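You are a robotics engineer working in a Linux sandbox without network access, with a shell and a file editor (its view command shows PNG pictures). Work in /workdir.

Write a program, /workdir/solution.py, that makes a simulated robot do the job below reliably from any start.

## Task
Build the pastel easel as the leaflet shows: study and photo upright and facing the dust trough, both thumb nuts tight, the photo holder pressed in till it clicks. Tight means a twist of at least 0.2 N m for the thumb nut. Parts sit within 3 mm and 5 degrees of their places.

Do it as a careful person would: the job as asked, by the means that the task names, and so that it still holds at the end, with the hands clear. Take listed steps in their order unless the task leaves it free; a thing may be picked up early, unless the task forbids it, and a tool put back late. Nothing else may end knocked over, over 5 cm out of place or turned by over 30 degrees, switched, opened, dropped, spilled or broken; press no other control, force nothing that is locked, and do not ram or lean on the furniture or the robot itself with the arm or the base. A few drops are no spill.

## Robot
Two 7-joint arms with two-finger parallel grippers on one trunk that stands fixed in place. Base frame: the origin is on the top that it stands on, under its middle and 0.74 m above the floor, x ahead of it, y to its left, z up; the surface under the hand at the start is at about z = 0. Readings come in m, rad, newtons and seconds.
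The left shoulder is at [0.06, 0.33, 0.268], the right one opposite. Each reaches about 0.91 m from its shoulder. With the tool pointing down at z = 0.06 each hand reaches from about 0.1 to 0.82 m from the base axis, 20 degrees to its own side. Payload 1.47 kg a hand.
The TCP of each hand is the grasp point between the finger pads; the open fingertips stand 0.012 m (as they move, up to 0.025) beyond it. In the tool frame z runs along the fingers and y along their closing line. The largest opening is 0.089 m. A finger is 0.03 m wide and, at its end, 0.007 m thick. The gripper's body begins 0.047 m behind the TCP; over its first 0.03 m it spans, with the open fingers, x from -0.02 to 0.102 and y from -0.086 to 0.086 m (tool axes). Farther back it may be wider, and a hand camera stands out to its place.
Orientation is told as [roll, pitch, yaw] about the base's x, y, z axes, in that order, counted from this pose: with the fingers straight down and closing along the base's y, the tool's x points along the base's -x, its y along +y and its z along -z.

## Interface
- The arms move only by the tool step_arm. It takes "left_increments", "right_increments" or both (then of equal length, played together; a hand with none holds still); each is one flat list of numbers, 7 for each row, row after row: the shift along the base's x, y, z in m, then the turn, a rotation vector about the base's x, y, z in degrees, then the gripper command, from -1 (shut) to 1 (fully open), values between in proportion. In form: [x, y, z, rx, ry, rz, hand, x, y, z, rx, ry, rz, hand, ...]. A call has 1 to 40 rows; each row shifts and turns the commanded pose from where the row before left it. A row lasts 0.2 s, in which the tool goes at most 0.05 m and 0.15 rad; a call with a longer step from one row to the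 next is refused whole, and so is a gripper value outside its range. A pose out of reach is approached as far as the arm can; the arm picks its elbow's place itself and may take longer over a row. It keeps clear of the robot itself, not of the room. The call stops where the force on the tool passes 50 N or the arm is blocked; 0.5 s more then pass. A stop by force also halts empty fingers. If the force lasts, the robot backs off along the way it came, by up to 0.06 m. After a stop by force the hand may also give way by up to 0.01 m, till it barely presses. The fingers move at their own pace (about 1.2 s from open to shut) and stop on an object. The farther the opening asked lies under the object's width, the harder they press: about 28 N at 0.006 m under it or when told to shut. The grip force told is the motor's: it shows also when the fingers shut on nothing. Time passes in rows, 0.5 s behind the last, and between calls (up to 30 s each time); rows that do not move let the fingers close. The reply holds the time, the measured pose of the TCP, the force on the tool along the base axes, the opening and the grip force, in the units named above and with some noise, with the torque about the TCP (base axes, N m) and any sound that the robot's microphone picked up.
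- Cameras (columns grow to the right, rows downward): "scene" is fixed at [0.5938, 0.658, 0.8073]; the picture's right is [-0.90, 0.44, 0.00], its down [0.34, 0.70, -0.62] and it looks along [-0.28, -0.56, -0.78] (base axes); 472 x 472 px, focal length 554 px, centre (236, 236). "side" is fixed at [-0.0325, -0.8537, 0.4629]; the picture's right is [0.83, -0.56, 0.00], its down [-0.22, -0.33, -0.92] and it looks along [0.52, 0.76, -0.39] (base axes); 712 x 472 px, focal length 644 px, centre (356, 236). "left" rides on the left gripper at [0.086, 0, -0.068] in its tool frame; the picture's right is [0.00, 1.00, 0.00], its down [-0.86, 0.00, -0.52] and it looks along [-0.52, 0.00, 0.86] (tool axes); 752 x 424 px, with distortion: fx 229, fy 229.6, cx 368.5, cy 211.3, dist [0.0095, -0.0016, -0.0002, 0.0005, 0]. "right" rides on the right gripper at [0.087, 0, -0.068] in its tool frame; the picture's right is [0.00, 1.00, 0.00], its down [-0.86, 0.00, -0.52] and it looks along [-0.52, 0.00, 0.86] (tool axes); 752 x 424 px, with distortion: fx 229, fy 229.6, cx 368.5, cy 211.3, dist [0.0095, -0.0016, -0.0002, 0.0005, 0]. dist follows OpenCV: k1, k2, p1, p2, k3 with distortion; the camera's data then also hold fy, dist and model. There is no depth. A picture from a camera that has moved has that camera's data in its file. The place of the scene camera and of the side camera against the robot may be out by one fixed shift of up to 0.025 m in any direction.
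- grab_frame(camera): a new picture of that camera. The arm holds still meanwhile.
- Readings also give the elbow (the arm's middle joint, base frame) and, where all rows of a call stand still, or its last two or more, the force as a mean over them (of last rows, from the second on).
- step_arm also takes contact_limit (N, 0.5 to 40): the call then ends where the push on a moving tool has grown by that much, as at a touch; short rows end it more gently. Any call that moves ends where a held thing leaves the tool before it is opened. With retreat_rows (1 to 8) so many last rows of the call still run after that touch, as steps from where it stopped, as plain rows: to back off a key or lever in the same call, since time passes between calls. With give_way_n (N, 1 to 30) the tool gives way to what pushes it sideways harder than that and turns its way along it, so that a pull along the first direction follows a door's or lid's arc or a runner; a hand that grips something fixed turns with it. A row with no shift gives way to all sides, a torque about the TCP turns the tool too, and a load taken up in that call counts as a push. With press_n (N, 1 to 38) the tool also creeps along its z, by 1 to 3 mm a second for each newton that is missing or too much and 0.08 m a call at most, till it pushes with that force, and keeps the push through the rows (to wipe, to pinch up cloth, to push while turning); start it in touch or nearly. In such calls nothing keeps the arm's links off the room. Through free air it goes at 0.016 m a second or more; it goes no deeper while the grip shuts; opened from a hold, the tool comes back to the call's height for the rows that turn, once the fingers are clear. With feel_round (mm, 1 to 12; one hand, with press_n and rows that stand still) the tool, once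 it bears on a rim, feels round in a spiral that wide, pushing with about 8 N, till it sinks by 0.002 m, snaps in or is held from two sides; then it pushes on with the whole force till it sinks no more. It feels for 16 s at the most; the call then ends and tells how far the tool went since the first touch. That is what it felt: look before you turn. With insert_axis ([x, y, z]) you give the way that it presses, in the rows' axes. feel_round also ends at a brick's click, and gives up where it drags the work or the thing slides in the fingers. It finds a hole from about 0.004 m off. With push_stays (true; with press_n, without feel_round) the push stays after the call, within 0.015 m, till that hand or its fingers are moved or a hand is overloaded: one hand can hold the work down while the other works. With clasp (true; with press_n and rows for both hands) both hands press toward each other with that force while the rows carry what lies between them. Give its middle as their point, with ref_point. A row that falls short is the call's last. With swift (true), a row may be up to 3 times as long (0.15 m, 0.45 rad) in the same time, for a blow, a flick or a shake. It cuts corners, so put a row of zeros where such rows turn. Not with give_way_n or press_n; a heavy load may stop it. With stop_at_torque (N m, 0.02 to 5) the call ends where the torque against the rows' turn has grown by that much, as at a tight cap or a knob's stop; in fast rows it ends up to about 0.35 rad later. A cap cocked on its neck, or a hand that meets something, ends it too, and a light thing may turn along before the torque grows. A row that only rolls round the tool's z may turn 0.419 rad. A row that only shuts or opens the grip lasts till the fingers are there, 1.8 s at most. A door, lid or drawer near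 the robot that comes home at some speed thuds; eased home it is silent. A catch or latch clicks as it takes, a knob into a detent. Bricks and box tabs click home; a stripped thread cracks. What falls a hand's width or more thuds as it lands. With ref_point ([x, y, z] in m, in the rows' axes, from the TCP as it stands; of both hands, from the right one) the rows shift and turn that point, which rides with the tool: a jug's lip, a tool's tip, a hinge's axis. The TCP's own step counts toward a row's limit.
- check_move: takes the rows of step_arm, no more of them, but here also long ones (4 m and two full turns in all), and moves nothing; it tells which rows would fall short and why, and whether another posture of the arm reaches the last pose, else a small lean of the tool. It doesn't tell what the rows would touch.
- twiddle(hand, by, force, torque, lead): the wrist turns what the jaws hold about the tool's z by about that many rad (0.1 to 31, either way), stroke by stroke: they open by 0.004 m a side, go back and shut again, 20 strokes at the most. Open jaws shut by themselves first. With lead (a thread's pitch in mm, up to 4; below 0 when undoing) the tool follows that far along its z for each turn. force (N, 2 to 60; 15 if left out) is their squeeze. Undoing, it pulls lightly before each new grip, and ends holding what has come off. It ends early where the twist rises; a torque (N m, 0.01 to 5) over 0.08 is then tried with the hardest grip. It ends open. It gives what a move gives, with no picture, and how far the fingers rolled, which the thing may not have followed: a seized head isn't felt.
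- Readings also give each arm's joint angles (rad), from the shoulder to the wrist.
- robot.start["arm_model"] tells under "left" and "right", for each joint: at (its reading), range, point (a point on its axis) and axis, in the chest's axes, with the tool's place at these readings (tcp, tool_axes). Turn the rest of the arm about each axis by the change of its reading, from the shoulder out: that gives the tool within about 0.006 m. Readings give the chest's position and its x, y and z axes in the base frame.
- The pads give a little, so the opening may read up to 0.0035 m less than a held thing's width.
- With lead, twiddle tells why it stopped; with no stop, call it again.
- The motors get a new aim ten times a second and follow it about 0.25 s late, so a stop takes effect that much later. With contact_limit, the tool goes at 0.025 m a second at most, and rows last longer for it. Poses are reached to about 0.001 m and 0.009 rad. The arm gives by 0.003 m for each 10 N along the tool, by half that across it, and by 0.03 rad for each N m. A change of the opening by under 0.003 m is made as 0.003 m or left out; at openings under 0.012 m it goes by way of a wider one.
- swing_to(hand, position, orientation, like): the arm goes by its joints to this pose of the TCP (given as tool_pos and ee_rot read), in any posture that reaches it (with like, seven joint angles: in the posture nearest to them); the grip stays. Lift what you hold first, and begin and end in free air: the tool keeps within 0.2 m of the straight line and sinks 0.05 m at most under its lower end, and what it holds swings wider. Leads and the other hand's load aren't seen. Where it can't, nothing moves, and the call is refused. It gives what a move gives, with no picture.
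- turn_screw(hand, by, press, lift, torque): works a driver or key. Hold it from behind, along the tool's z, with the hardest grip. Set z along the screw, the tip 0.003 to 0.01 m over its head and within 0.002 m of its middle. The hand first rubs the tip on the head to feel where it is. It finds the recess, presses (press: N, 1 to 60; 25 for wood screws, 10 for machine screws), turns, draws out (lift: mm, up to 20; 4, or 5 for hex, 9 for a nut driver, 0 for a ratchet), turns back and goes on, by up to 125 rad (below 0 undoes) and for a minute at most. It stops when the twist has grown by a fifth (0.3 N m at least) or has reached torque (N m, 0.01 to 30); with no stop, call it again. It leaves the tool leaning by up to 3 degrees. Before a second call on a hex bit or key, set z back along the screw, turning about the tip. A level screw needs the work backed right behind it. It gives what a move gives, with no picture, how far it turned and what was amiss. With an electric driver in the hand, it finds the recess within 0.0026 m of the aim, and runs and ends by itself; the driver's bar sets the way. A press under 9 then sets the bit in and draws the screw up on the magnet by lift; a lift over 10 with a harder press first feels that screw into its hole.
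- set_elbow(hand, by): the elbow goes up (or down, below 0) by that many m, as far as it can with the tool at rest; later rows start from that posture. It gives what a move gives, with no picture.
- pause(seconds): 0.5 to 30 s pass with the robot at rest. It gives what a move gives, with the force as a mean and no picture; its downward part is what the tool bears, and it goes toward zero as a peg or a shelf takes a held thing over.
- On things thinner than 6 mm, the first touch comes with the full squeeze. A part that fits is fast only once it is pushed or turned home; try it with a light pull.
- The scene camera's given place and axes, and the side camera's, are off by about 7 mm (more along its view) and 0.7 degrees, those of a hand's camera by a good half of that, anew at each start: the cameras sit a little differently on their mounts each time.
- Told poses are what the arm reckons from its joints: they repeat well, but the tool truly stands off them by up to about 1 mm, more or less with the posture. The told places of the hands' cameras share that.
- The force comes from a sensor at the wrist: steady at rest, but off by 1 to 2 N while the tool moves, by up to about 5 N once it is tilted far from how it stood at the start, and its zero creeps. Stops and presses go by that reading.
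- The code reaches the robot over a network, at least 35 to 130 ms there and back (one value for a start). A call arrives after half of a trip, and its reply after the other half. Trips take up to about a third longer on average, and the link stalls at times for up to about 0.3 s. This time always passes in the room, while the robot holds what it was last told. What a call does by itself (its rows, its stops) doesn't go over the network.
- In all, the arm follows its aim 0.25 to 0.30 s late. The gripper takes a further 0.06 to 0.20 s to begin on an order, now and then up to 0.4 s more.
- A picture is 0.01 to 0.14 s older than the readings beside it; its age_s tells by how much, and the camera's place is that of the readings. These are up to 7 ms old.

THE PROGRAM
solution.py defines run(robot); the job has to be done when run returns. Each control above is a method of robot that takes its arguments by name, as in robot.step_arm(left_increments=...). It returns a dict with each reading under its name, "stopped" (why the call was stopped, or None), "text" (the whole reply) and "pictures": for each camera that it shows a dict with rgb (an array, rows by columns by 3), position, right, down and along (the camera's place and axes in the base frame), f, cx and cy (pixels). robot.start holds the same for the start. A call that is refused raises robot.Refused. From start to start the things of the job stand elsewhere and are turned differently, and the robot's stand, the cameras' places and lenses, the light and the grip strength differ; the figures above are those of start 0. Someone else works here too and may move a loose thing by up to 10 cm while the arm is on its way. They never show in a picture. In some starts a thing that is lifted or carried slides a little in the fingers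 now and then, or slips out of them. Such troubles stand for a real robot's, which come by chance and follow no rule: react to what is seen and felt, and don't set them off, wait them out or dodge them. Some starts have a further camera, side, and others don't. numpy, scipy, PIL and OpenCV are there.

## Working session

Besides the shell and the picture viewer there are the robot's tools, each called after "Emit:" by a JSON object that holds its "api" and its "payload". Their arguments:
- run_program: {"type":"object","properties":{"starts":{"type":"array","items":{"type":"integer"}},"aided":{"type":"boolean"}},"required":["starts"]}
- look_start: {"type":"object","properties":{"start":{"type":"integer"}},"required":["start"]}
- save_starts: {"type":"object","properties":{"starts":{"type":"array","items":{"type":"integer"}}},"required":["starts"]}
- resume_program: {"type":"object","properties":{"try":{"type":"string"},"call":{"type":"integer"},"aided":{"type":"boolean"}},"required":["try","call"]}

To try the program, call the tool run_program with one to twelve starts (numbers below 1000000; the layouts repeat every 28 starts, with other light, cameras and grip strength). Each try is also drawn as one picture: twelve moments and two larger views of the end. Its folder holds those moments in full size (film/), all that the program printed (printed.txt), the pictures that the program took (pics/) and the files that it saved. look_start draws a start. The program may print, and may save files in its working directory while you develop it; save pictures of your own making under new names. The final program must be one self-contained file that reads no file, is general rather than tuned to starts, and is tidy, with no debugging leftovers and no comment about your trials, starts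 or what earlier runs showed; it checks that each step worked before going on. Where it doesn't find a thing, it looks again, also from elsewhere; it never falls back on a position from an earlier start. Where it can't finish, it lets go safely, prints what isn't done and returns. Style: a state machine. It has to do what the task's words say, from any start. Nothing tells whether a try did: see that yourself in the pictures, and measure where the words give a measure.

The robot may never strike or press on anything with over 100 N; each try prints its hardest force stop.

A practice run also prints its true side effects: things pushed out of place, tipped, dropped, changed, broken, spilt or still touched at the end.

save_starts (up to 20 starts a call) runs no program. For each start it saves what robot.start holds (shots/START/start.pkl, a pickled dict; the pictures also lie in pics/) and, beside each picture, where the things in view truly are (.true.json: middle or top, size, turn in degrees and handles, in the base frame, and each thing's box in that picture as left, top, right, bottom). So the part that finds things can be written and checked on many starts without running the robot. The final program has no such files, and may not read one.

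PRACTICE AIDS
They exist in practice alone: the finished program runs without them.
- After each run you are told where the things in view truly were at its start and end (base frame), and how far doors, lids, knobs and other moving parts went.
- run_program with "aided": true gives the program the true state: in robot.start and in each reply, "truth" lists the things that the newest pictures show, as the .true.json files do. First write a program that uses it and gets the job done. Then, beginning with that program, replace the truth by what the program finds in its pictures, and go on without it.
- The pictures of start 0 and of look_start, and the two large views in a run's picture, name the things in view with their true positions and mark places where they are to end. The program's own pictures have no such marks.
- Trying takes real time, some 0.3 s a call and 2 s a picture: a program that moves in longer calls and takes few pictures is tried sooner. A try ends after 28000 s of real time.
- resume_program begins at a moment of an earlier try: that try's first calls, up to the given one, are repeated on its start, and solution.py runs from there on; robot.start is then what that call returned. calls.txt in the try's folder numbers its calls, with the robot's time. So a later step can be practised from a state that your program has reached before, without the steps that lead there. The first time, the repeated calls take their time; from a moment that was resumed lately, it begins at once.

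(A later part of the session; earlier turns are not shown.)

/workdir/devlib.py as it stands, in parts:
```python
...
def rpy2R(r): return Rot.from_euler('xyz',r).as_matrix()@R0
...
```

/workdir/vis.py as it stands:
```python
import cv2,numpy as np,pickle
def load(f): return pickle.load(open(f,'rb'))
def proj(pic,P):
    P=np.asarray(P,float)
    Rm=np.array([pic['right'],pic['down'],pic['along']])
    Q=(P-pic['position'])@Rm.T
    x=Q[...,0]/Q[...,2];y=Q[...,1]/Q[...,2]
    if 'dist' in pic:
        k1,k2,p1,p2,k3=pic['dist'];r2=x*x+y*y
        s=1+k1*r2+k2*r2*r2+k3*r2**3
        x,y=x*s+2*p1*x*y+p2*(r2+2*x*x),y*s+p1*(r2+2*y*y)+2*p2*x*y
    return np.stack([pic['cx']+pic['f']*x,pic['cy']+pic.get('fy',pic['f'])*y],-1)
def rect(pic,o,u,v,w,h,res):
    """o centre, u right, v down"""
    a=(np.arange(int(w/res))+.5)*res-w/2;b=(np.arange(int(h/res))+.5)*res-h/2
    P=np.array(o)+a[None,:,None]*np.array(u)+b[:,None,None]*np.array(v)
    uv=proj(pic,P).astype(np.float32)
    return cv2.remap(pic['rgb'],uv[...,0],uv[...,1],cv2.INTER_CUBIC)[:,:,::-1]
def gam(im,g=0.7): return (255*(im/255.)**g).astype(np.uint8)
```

```bash
cd /workdir; cat >> vis.py <<'E'
def sheet(ims,cols,out='tmp/a.png'):
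    h=max(i.shape[0] for i in ims);w=max(i.shape[1] for i in ims)
    ims=[cv2.copyMakeBorder(np.ascontiguousarray(i),0,h-i.shape[0],0,w-i.shape[1],cv2.BORDER_CONSTANT) for i in ims]
    while len(ims)%cols: ims.append(np.zeros_like(ims[0]))
    cv2.imwrite(out,np.vstack([np.hstack(ims[i:i+cols]) for i in range(0,len(ims),cols)]))
def up(im,s): return cv2.resize(np.ascontiguousarray(im),None,fx=s,fy=s,interpolation=cv2.INTER_CUBIC)
E
python3 - <<'E'
from vis import *
sheet([gam(up(cv2.imread(f'runs/006_start11/bat{k}.png')[::-1,::-1][40:,126:-126],1.3)) for k in (0,1,2,3,4,5,6,7)],3)
E
```

```text
(no output)
```

View /workdir/tmp/a.png

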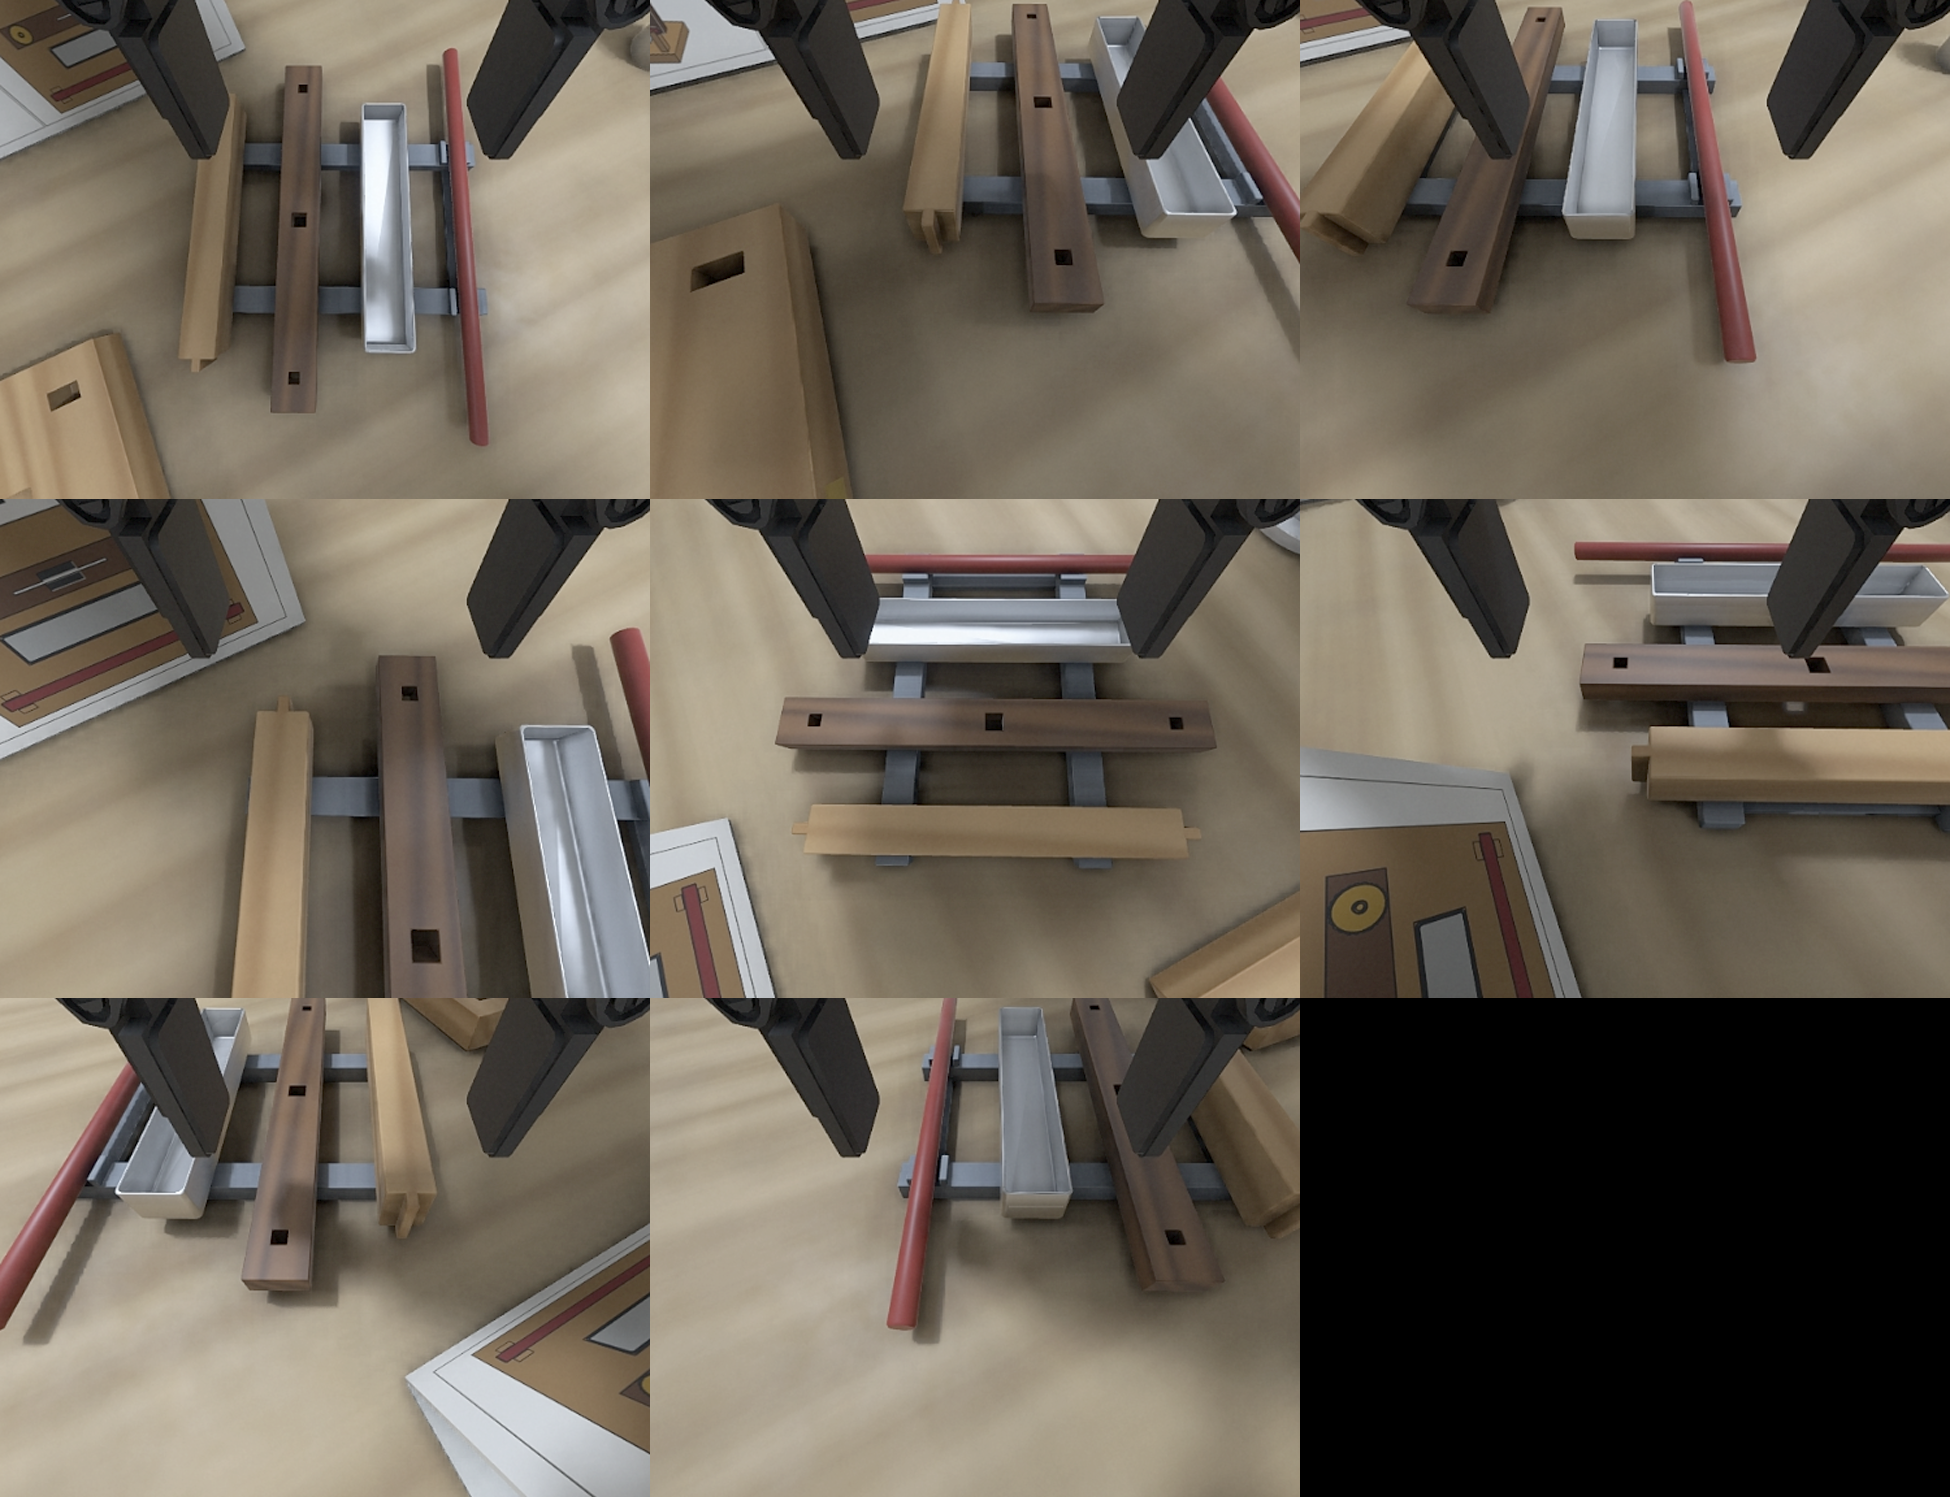

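```bash
cd /workdir; python3 - <<'E'
from vis import *
L=lambda n:cv2.imread(f'runs/006_start11/{n}.png')[::-1,::-1]
a=[gam(up(L(n)[40:,126:-126],1.3),0.6) for n in ('st11','st12','st13','st14','st15','st16')]
a+=[gam(up(L(n)[150:275,300:465],4),0.5) for n in ('ho17','ho18','ho19')]
sheet(a,3)
E
```

```text
(no output)
```

View /workdir/tmp/a.png

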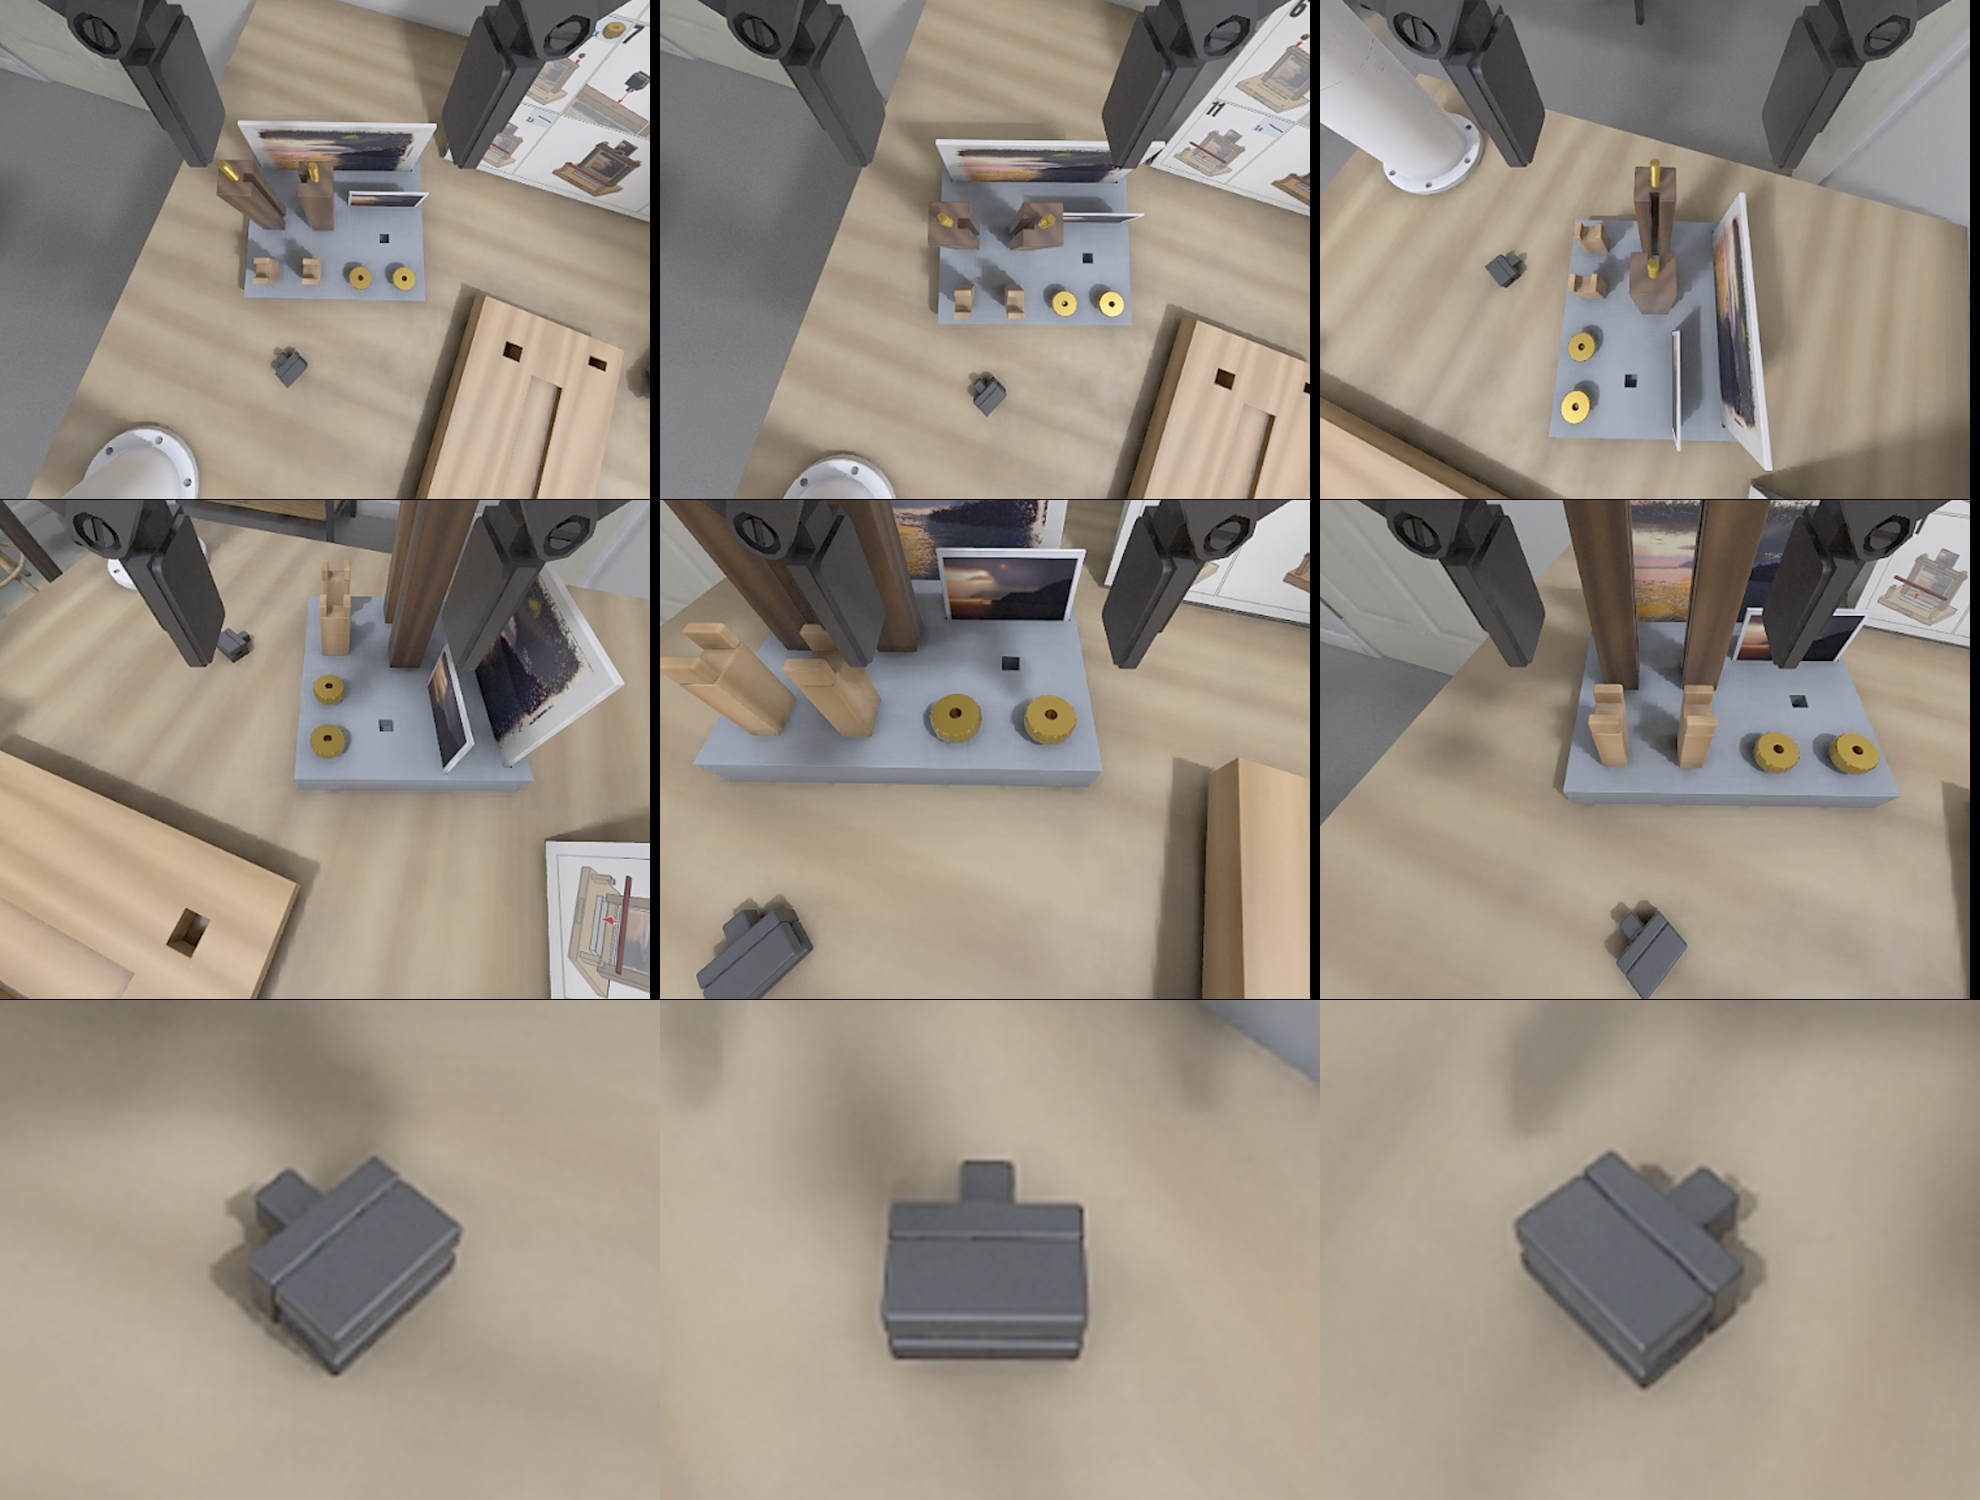

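```bash
cd /workdir
python3 - <<'E'
from vis import *
L=lambda n:load(f'runs/006_start11/{n}.pkl')['pic']
a=np.radians(-3);u=[np.cos(a),np.sin(a),0];v=[np.sin(a),-np.cos(a),0]
sheet([gam(rect(L(n),[0.232,-0.045,0.03],u,v,0.34,0.2,0.0004)) for n in('base8','base9','base10','st11')],2)
E
```

```text
(no output)
```

View /workdir/tmp/a.png

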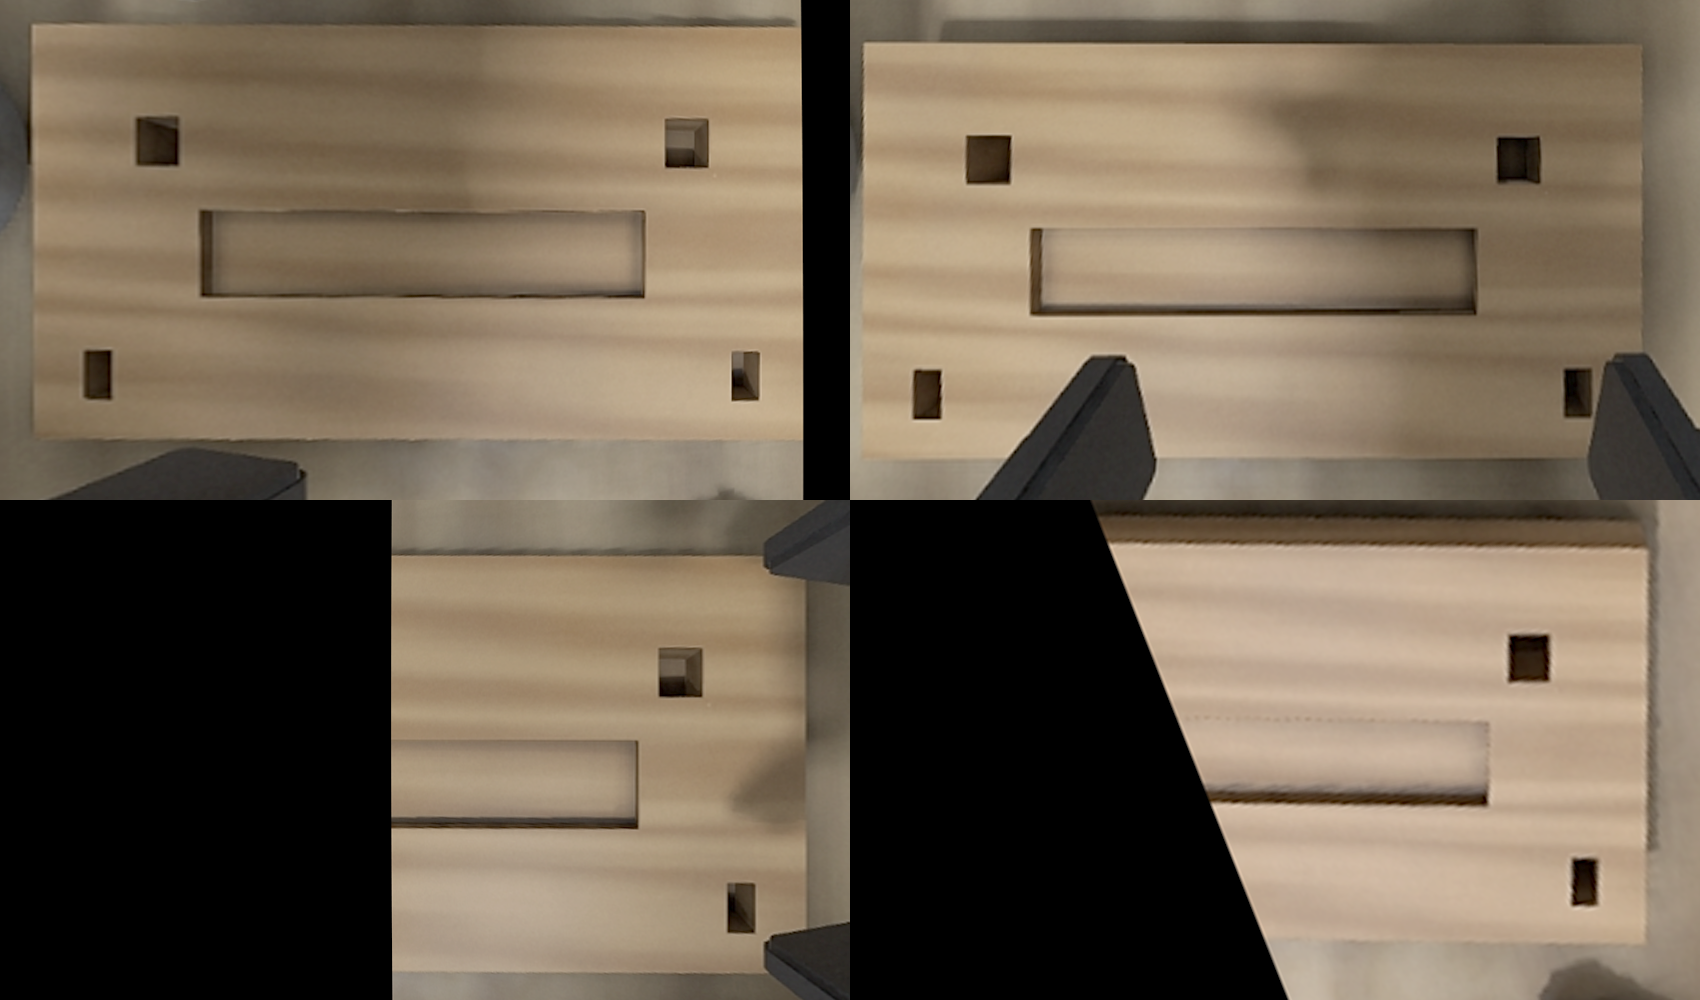

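```bash
mkdir -p /workdir/src; cd /workdir/src; cat > a_geom.py <<'E'
import itertools
import math

import cv2
import numpy as np
from scipy.ndimage import maximum_filter
from scipy.spatial.transform import Rotation

MM = 0.001
DEG = math.pi / 180
X, Y, Z = np.eye(3)


# ---------------------------------------------------------------- poses (4 x 4 matrices)

def pose(rot=None, pos=(0, 0, 0)):
    m = np.eye(4)
    if rot is not None:
        m[:3, :3] = rot
    m[:3, 3] = pos
    return m


def shift(x=0.0, y=0.0, z=0.0):
    return pose(None, (x, y, z))


def turn(axis, angle):
    return pose(cv2.Rodrigues(np.asarray(axis, float) * angle)[0])


def twist(d):
    """The pose made of the shift d[:3] and the rotation vector d[3:]."""
    return pose(cv2.Rodrigues(np.asarray(d[3:], float))[0], d[:3])


def inv(m):
    return pose(m[:3, :3].T, -m[:3, :3].T @ m[:3, 3])


def apply(m, points):
    return np.asarray(points, float) @ m[:3, :3].T + m[:3, 3]


def rotvec(rot):
    return Rotation.from_matrix(rot[:3, :3]).as_rotvec()


def norm(v):
    return float(np.linalg.norm(v))


def unit(v):
    return v / np.maximum(np.linalg.norm(v, axis=-1, keepdims=True), 1e-12)


def wrap(angle):
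    return (angle + math.pi) % (2 * math.pi) - math.pi


def heading(m):
    """The direction of a pose's x axis on the table."""
    return math.atan2(m[1, 0], m[0, 0])


def level(m):
    """The pose set upright at the same place and heading."""
    return shift(*m[:3, 3]) @ turn(Z, heading(m))


def apart(a, b):
    """Distance and angle between two poses."""
    return norm(a[:3, 3] - b[:3, 3]), norm(rotvec(a[:3, :3] @ b[:3, :3].T))


def between(a, b, t):
    """The pose at the fraction t of the straight way from a to b."""
    rot = turn(rotvec(b[:3, :3] @ a[:3, :3].T), t)[:3, :3] @ a[:3, :3]
    return pose(rot, a[:3, 3] + t * (b[:3, 3] - a[:3, 3]))


# ---------------------------------------------------------------- shapes

def block(x, y, z):
    """A box from three extents in mm; a single number is a width about zero."""
    return np.array([(-e / 2, e / 2) if np.isscalar(e) else e for e in (x, y, z)], float).T * MM


def inside(points, boxes):
    hit = np.zeros(points.shape[:-1], bool)
    for lo, hi in boxes:
        hit |= ((points > lo) & (points < hi)).all(-1)
    return hit


class Shape:
    """A rigid thing made of blocks, less holes, plus rods (axis, from, to, radius in mm) on its own axes."""

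    def __init__(self, blocks=(), holes=(), rods=()):
        self.blocks, self.holes = list(blocks), list(holes)
        self.rods = [(axis, a * MM, b * MM, r * MM) for axis, a, b, r in rods]
        self.hull = list(self.blocks)
        for axis, a, b, r in self.rods:
            box = np.array([[-r] * 3, [r] * 3])
            box[:, axis] = a, b
            self.hull.append(box)
        self.lo = np.min([b[0] for b in self.hull], 0)
        self.hi = np.max([b[1] for b in self.hull], 0)
        self.middle = (self.lo + self.hi) / 2
        rows = [row for box in self.blocks for row in self._box_edges(box, False)]
        rows += [row for box in self.holes for row in self._box_edges(box, True)]
        rows += [row for rod in self.rods for row in self._rims(*rod)]
        self.edges = np.array(rows).reshape(-1, 5, 3)

    def _box_edges(self, box, is_hole):
        """Samples of the box's edges that are ridges of the whole solid, each as: point, tangent,
        the ways across the two faces that meet there, and the way to the darker side (or zero)."""
        size = box[1] - box[0]
        for k, (i, j) in enumerate(((1, 2), (0, 2), (0, 1))):
            count = int(np.clip(size[k] / (2.0 * MM), 1, 6 + size[k] / (9 * MM)))
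            ei, ej = np.eye(3)[i], np.eye(3)[j]
            for si, sj, t in itertools.product((0, 1), (0, 1), range(count)):
                p = np.empty(3)
                p[i], p[j] = box[si, i], box[sj, j]
                p[k] = box[0, k] + size[k] * (t + 0.9) / (count + 0.8)
                corners = np.array([a * ei + b * ej for a in (-1, 1) for b in (-1, 1)])
                probes = p + 0.05 * MM * corners
                solid = inside(probes, self.blocks) & ~inside(probes, self.holes)
                if solid.sum() == 1:
                    way = corners[solid][0]
                    dark = np.zeros(3)
                    if is_hole:
                        dark = (1 - 2 * si) * ei * (way[i] != 1 - 2 * si) + (1 - 2 * sj) * ej * (way[j] != 1 - 2 * sj)
                    yield p, np.eye(3)[k], ei * way[i] * size[i], ej * way[j] * size[j], dark

    def _rims(self, axis, a, b, r):
        e, u, v = np.roll(np.eye(3), -axis, 0)
        count = int(np.clip(r / (0.35 * MM), 8, 32))
        for (end, other), angle in itertools.product(((a, b), (b, a)), np.arange(count) * 2 * math.pi / count):
            out = u * math.cos(angle) + v * math.sin(angle)
            p = e * end + out * r
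            if not self.holds(p + 0.05 * MM * (out + e * np.sign(end - other))):
                yield p, np.cross(e, out), -2 * r * out, e * (other - end), np.zeros(3)

    def holds(self, p):
        in_rod = any(a < p[axis] < b and norm(np.delete(p, axis)) < r for axis, a, b, r in self.rods)
        return in_rod or bool(inside(p, self.blocks))

    def outline(self, eye):
        """The edge samples, and the sides of the rods as seen from eye (own frame)."""
        rows = [self.edges]
        for axis, a, b, r in self.rods:
            e = np.eye(3)[axis]
            toward = eye * (1 - e)
            c = min(r / max(norm(toward), 1e-6), 1.0)
            count = int(np.clip((b - a) / (2.0 * MM), 1, 6 + (b - a) / (9 * MM)))
            for side in (-1, 1):
                out = unit(toward) * c + side * np.cross(e, unit(toward)) * math.sqrt(1 - c * c)
                row = np.zeros((count, 5, 3))
                row[:, 0] = out * r + e * (a + (b - a) * (np.arange(count)[:, None] + 0.9) / (count + 0.8))
                row[:, 1] = e
                rows.append(row)
        return np.concatenate(rows)

    def hides(self, points, eye, grow):
        """Which points (own frame) the shape, grown by so much, hides from eye."""
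        ray = eye - points
        ray = np.where(np.abs(ray) < 1e-9, 1e-9, ray)
        hidden = np.zeros(len(points), bool)
        for lo, hi in self.blocks:
            t0, t1 = (lo - grow - points) / ray, (hi + grow - points) / ray
            near, far = np.minimum(t0, t1).max(1), np.maximum(t0, t1).min(1)
            hidden |= (far > np.maximum(near, 0)) & (near < 1)
        for axis, a, b, r in self.rods:
            p, d = np.delete(points, axis, 1), np.delete(ray, axis, 1)
            dd, pd = (d * d).sum(1), (p * d).sum(1)
            root = np.sqrt(np.maximum(pd * pd - dd * ((p * p).sum(1) - (r + grow) ** 2), 0))
            t0, t1 = (a - grow - points[:, axis]) / ray[:, axis], (b + grow - points[:, axis]) / ray[:, axis]
            near = np.maximum((-pd - root) / dd, np.minimum(t0, t1))
            far = np.minimum((-pd + root) / dd, np.maximum(t0, t1))
            hidden |= (far > np.maximum(near, 0)) & (near < 1)
        return hidden

    def distance(self, points):
        """Distance of points (own frame) from the shape's hull; below zero inside."""
        best = np.full(len(points), np.inf)
        for lo, hi in self.hull:
            d = np.maximum(lo - points, points - hi)
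            best = np.minimum(best, np.linalg.norm(np.maximum(d, 0), axis=1) + np.minimum(d.max(1), 0))
        return best
E
cat > ../dims.py <<'E'
import sys; sys.path.insert(0,'/workdir/src')
from a_geom import *
E
cat > c_fit.py <<'E'


# ---------------------------------------------------------------- seeing: fitting shapes to pictures

class View:
    """One picture, with the pose that the arm told for its camera and for its tool."""

    def __init__(self, picture, mount, tool=None, gap=0.0):
        self.rgb = np.asarray(picture['rgb'], np.float32)
        self.soft = cv2.GaussianBlur(self.rgb, (0, 0), 0.6)
        axes = np.array([picture['right'], picture['down'], picture['along']], float).T
        self.told = pose(Rotation.from_matrix(axes).as_matrix(), picture['position'])
        self.focal = np.array([picture['f'], picture.get('fy', picture['f'])], float)
        self.centre = np.array([picture['cx'], picture['cy']], float)
        self.dist = np.array(picture.get('dist', np.zeros(5)), float)
        self.mount, self.tool = mount, tool
        self.fingers = None if tool is None else finger_shape(gap)

    @property
    def camera(self):
        return self.told @ twist(self.mount.offset)

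    def pixels(self, q):
        """Pixels of points given in the camera's frame."""
        xy = np.clip(q[..., :2] / np.maximum(q[..., 2:], 1e-3), -2.2, 2.2)
        x, y = xy[..., 0], xy[..., 1]
        k1, k2, p1, p2, k3 = self.dist
        r2 = x * x + y * y
        s = 1 + r2 * (k1 + r2 * (k2 + r2 * k3))
        bent = np.stack([x * s + 2 * p1 * x * y + p2 * (r2 + 2 * x * x),
                         y * s + p1 * (r2 + 2 * y * y) + 2 * p2 * x * y], -1)
        return bent * self.focal + self.centre

    def project(self, points):
        return self.pixels(apply(inv(self.camera), points))

    def shows(self, points, others=()):
        """Which points lie in the picture and are hidden neither by the fingers nor by the others."""
        camera = self.camera
        q = apply(inv(camera), points)
        uv = self.pixels(q)
        height, width = self.rgb.shape[:2]
        ok = (q[:, 2] > 0.02) & (uv > 4).all(1) & (uv[:, 0] < width - 5) & (uv[:, 1] < height - 5)
        screens = [(o.shape, o.world(self), 0.5 * MM) for o in others]
        if self.fingers is not None:
            screens.append((self.fingers, self.tool, 0.0))
        for shape, where, grow in screens:
            if ok.any():
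                back = inv(where)
                ok[ok] = ~shape.hides(apply(back, points[ok]), apply(back, camera[:3, 3]), grow)
        return ok

    def sample(self, uv, image=None):
        uv = np.asarray(uv, np.float32)
        flat = uv.reshape(-1, uv.shape[-2], 2)
        image = self.soft if image is None else image
        out = cv2.remap(image, flat, None, cv2.INTER_LINEAR, borderMode=cv2.BORDER_REPLICATE)
        return out.reshape(uv.shape[:-1] + image.shape[2:])


class Mount:
    """How a camera truly sits against its told pose."""

    def __init__(self):
        self.offset = np.zeros(6)
        self.spread = np.array([5 * MM] * 3 + [0.6 * DEG] * 3)


class Body:
    """A shape at a pose that is known within spread (shifts and turns on the axes of the frame about).
    The pose is in the base frame or, for a thing in the hand, in the tool's frame."""

    def __init__(self, shape, where, spread=None, held=False, about=None):
        self.shape, self.prior, self.held = shape, where, held
        self.spread = None if spread is None else np.array(spread, float) * ([MM] * 3 + [DEG] * 3)
        self.about = where if about is None else about
        self.offset = np.zeros(6)
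        self.support, self.count, self.doubt = 0.0, 0, None

    @property
    def pose(self):
        return self.about @ twist(self.offset) @ inv(self.about) @ self.prior

    def world(self, view):
        return view.tool @ self.pose if self.held else self.pose


def visible_edges(body, view, others):
    """The body's edge samples that the view shows well: points (own frame), normals in the picture,
    and which way the picture must darken along the normal (0 where it may go either way)."""
    where, camera = body.world(view), view.camera
    eye = apply(inv(where), camera[:3, 3])
    rows = body.shape.outline(eye)
    rows = rows[~body.shape.hides(rows[:, 0], eye, -0.02 * MM)]
    rows = rows[view.shows(apply(where, rows[:, 0]), [o for o in others if o is not body])]
    to_camera = inv(camera) @ where
    points = rows[:, 0]
    uv = view.pixels(apply(to_camera, points))
    ways = view.pixels(apply(to_camera, points[:, None] + rows[:, 1:] * [[MM], [1], [1], [MM]])) - uv[:, None]
    normal = unit(ways[:, 0, ::-1] * [1, -1])
    across = (ways[:, 1:] * normal[:, None]).sum(-1)
    keep = np.linalg.norm(ways[:, 0], axis=1) > 0.12
    for face, other in ((2, 3), (3, 2)):
        seen = ((eye - points) * rows[:, other]).sum(1) < 0
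        keep &= ~(seen & (np.abs(across[:, face - 2]) < 1.6) & (np.abs(across[:, face - 2]) > 0.4))
    return points[keep], normal[keep], np.sign(across[keep, 2])


def edge_profiles(view, uv, normal, dark, reach):
    """How strongly the colour changes across each sample, in half pixels along its normal: as it is, and
    against the brightness there."""
    steps = np.arange(-2 * reach - 2, 2 * reach + 3) * 0.5
    tangent = normal[:, ::-1] * [1, -1]
    colours = sum(view.sample(uv[:, None] + side * tangent[:, None] + steps[:, None] * normal[:, None])
                  for side in (-0.8, 0, 0.8)) / 3
    change = colours[:, 2:] - colours[:, :-2]
    light = change.mean(-1)
    strength = np.sqrt(light ** 2 + 3 * change.var(-1))
    strength = np.where(light * dark[:, None] > 0, 0.3 * strength, strength)
    return strength, strength / (colours[:, 1:-1].mean(-1) + 15)


def find_edges(view, uv, normal, dark, reach):
    """For each sample: how far along its normal the picture's edge lies (pixels), and how clear it is."""
    strength, contrast = edge_profiles(view, uv, normal, dark, reach)
    left, mid, right = strength[:, :-2], strength[:, 1:-1], strength[:, 2:]
    steps = np.arange(-2 * reach, 2 * reach + 1) * 0.5
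    clear = contrast[:, 1:-1] ** 2 / (contrast[:, 1:-1] ** 2 + 0.035 ** 2) * ((mid >= left) & (mid > right))
    best = (clear * contrast[:, 1:-1] ** 0.25 * np.exp(-0.5 * (steps / (0.7 * reach)) ** 2)).argmax(1)
    at = np.arange(len(uv)), best
    fine = 0.5 * (left[at] - right[at]) / np.minimum(left[at] - 2 * mid[at] + right[at], -1e-6)
    return steps[best] + 0.5 * np.clip(fine, -0.5, 0.5), clear[at]


def fit(bodies, views, others=(), reaches=(5, 4, 3, 2, 2, 2), calibrate=False):
    """Moves the bodies (and, to calibrate, the cameras' mounts) till their edges lie on those of the
    pictures. Each body is left with its support: the share of its visible edges that were found."""
    free = [b for b in bodies if b.spread is not None]
    if calibrate:
        free += list({id(v.mount): v.mount for v in views}.values())
    column = {id(f): 6 * i for i, f in enumerate(free)}
    slack = np.zeros((len(views), 3))
    spread = np.concatenate([f.spread for f in free] + [np.full(slack.size, ARM_ERROR if len(views) > 1 else 1e-6)])
    scene = list(bodies) + list(others)
    for step, reach in enumerate(reaches):
        if step % 3 == 0:
            samples = [(b, k, visible_edges(b, v, scene)) for b in bodies for k, v in enumerate(views)]
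        normal_matrix = np.diag(spread ** -2.0)
        gradient = -np.concatenate([f.offset for f in free] + [slack.ravel()]) / spread ** 2
        tally = {id(b): np.zeros(2) for b in bodies}
        for body, k, (points, normal, dark) in samples:
            view = views[k]
            if len(points) < 3:
                continue
            camera = view.camera
            world = apply(body.world(view), points)
            q = apply(inv(camera), world + (0 if body.held else slack[k]))
            miss, clear = find_edges(view, view.pixels(q), normal, dark, reach)
            tally[id(body)] += (clear * np.exp(-0.5 * (miss / 0.9) ** 2)).sum(), len(points)
            n = normal * view.focal
            by_camera = np.column_stack([n, -(n * q[:, :2]).sum(1) / q[:, 2]]) / q[:, 2:]
            by_world = by_camera @ camera[:3, :3].T
            rows = np.zeros((len(points), len(spread)))
            if id(body) in column:
                about = (view.tool @ body.about if body.held else body.about)
                by_own = by_world @ about[:3, :3]
                arm = apply(inv(about), world) - body.offset[:3]
                rows[:, column[id(body)]:][:, :6] = np.hstack([by_own, np.cross(arm, by_own)])
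            if calibrate:
                rows[:, column[id(view.mount)]:][:, :6] = -np.hstack([by_camera, np.cross(q, by_camera)])
            if not body.held:
                rows[:, 6 * len(free) + 3 * k:][:, :3] = by_world
            weight = clear / (1 + (miss / (0.25 * reach)) ** 2) / EDGE_ERROR ** 2
            normal_matrix += rows.T @ (rows * weight[:, None])
            gradient += rows.T @ (weight * miss)
        covariance = np.linalg.inv(normal_matrix)
        change = covariance @ gradient
        for f in free:
            f.offset = f.offset + change[column[id(f)]:][:6]
        slack += change[6 * len(free):].reshape(-1, 3)
    for body in bodies:
        found, body.count = tally[id(body)]
        body.support = found / max(body.count, 1)
        if id(body) in column:
            body.doubt = np.sqrt(np.diag(covariance))[column[id(body)]:][:6]
E
cat > b_parts.py <<'E'


# ---------------------------------------------------------------- the kit (mm; z up from each thing's foot)

ARM_ERROR = 0.4 * MM
EDGE_ERROR = 0.8


def base_shape(px=102, py=35, pw=16.8, pd=18.8, fx=125, fy=-55, fw=10.8, fd=18.8, ry=-8, rl=171.2, rw=33.2):
    return Shape([block(300, 160, (0, 30))],
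                 [block((s * px - pw / 2, s * px + pw / 2), (py - pd / 2, py + pd / 2), (6, 30)) for s in (-1, 1)]
                 + [block((s * fx - fw / 2, s * fx + fw / 2), (fy - fd / 2, fy + fd / 2), (6, 30)) for s in (-1, 1)]
                 + [block(rl, (ry - rw / 2, ry + rw / 2), (25, 30))])


def rail_shape(hx=102, hw=7.0, cw=8.8):
    return Shape([block(244, 28, (0, 14))],
                 [block((s * hx - hw / 2, s * hx + hw / 2), hw, (0, 14)) for s in (-1, 1)] + [block(cw, cw, (0, 14))])


def ledge_shape(bl=177, tw=5, t0=0, t1=28):
    return Shape([block(bl, 22, (0, 28)), block(190, tw, (t0, t1))])


def trough_shape(w=1.5):
    return Shape([block(170, 32, (0, 22))])


def finger_shape(gap):
    g = gap / 2 / MM
    tip = fingertip(gap) / MM
    sides = lambda x, y, z: [block(x, y, z), block(x, (-y[1], -y[0]), z)]
    return Shape(sides(34, (g - 0.5, g + 10), (tip - 62, tip + 1.5)) + sides(30, (g + 2, g + 20), (tip - 62, tip - 22))
                 + sides(44, (g - 1, g + 44), (-100, tip - 48)) + [block(50, 120, (-100, -44))])


def fingertip(gap):
    """How far the fingertips stand beyond the TCP at an opening."""
    return -0.0301 + math.sqrt(0.055 ** 2 - (min(gap, 0.089) / 2 - 0.0088) ** 2)
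E
cd ..; cat > build.py <<'E'
import glob
open('/workdir/easel.py','w').write(''.join(open(f).read() for f in sorted(glob.glob('/workdir/src/?_*.py'))))
E
python3 build.py
cat > dv.py <<'E'
from easel import *
from vis import load,gam,up,sheet,rect
from devlib import rpy2R
def mkview(f,mounts,hand=None):
    d=load(f);pic=d['pic'];rd=d['read']
    hand=hand or min(('left','right'),key=lambda h:norm(np.array(rd[h+'_tool_pos'])-pic['position']))
    return View(pic,mounts[hand],pose(rpy2R(rd[hand+'_ee_rot']),rd[hand+'_tool_pos']),rd[hand+'_finger_gap'])
def draw(view,bodies,others=(),s=2,crop=None,g=0.7):
    im=gam(up(view.rgb[:,:,::-1].astype(np.uint8),s),g)
    alluv=[]
    for b in bodies:
        p,n,dk=visible_edges(b,view,list(bodies)+list(others))
        if len(p)<3: continue
        uv=view.project(apply(b.world(view),p));alluv.append(uv)
        m,c=find_edges(view,uv,n,dk,2)
        for (u,v),mm,cc in zip(uv,m,c):
            col=(0,255,0) if abs(mm)<0.6 and cc>0.4 else (0,255,255) if cc>0.4 and abs(mm)<1.2 else (0,0,255)
            cv2.circle(im,(int(round(((u+.5)*s-.5)*16)),int(round(((v+.5)*s-.5)*16))),16,col,-1,cv2.LINE_AA,4)
    if crop and alluv:
        a=np.concatenate(alluv);lo=np.maximum((a.min(0)-crop)*s,0).astype(int);hi=((a.max(0)+crop)*s).astype(int)
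        im=im[lo[1]:hi[1],lo[0]:hi[0]]
    return im[::-1,::-1]
def at(x,y,z,yaw): return shift(x,y,z)@turn(Z,yaw*DEG)
def fmt(T): return f"{np.round(T[:3,3]*1000,1)} {np.round(Rotation.from_matrix(T[:3,:3]).as_euler('xyz',degrees=True),2)}"
def fo(o): return np.round(o/([MM]*3+[DEG]*3),2)
def tune(make,params,body,views,others=(),rounds=3):
    """least squares on shape params"""
    params=dict(params)
    for it in range(rounds):
        body.shape=make(**params); 
        if body.spread is not None: fit([body],views,others,reaches=(3,2,2))
        A=[];b=[];W=[]
        for v in views:
            where=body.world(v);eye=apply(inv(where),v.camera[:3,3])
            p,n,dk=visible_edges(body,v,others)
            if len(p)<3: continue
            o0=body.shape.outline(eye)[:,0]
            idx=np.array([np.abs(o0-x).sum(1).argmin() for x in p])
            uv=v.project(apply(where,p));m,c=find_edges(v,uv,n,dk,3 if it==0 else 2)
            cols=[]
            for k in params:
                for e in (1e-3,-1e-3):
                    o1=make(**{**params,k:params[k]+e}).outline(eye)[:,0] if (k,e,id(v)) else None
                    if len(o1)==len(o0): break
                cols.append(((v.project(apply(where,o1[idx]))-uv)*n).sum(1)/e if len(o1)==len(o0) else np.zeros(len(p)))
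            A.append(np.array(cols).T);b.append(m);W.append(c/(1+(m/0.8)**2))
        A=np.concatenate(A);b=np.concatenate(b);W=np.concatenate(W)
        H=A.T@(A*W[:,None])+np.eye(len(params))*0.1
        d=np.linalg.solve(H,A.T@(W*b))
        for k,x in zip(params,d): params[k]+=x
    body.shape=make(**params)
    return {k:round(float(x),2) for k,x in params.items()}
E
cat > t1.py <<'E'
from dv import *
import time
M={'left':Mount(),'right':Mount()}
D='runs/006_start11/'
V=[mkview(D+f'bat{k}.pkl',M) for k in range(8)]+[mkview(D+f'base{k}.pkl',M) for k in (8,9,10)]
flat=[20,20,0.3,0.1,0.1,5]
base=Body(base_shape(),at(0.232,-0.045,0,-3),flat)
rail=Body(rail_shape(),at(0.385,-0.283,0.012,-28),flat)
ledge=Body(ledge_shape(),at(0.412,-0.233,0.012,-28),flat)
tr=Body(trough_shape(),at(0.357,-0.336,0.012,-28),flat)
B=[base,rail,ledge,tr]
t=time.time()
fit(B,V,reaches=(14,14,12,10,8,6,5,4,3,2,2,2),calibrate=True)
print(time.time()-t,fo(M['right'].offset))
for b in B: print(fmt(b.pose),b.support,b.count,fo(b.doubt))
sheet([draw(V[k],B,s=1.3) for k in (0,1,4,6,8,9)],2)
E
python3 t1.py
```

```text
Traceback (most recent call last):
  File "/workdir/t1.py", line 5, in <module>
    V=[mkview(D+f'bat{k}.pkl',M) for k in range(8)]+[mkview(D+f'base{k}.pkl',M) for k in (8,9,10)]
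       ~~~~~~^^^^^^^^^^^^^^^^^^^
  File "/workdir/dv.py", line 6, in mkview
    hand=hand or min(('left','right'),key=lambda h:norm(np.array(rd[h+'_tool_pos'])-pic['position']))
                 ~~~^^^^^^^^^^^^^^^^^^^^^^^^^^^^^^^^^^^^^^^^^^^^^^^^^^^^^^^^^^^^^^^^^^^^^^^^^^^^^^^^^
  File "/workdir/dv.py", line 6, in <lambda>
    hand=hand or min(('left','right'),key=lambda h:norm(np.array(rd[h+'_tool_pos'])-pic['position']))
                                                                 ~~^^^^^^^^^^^^^^^
KeyError: 'left_tool_pos'
```

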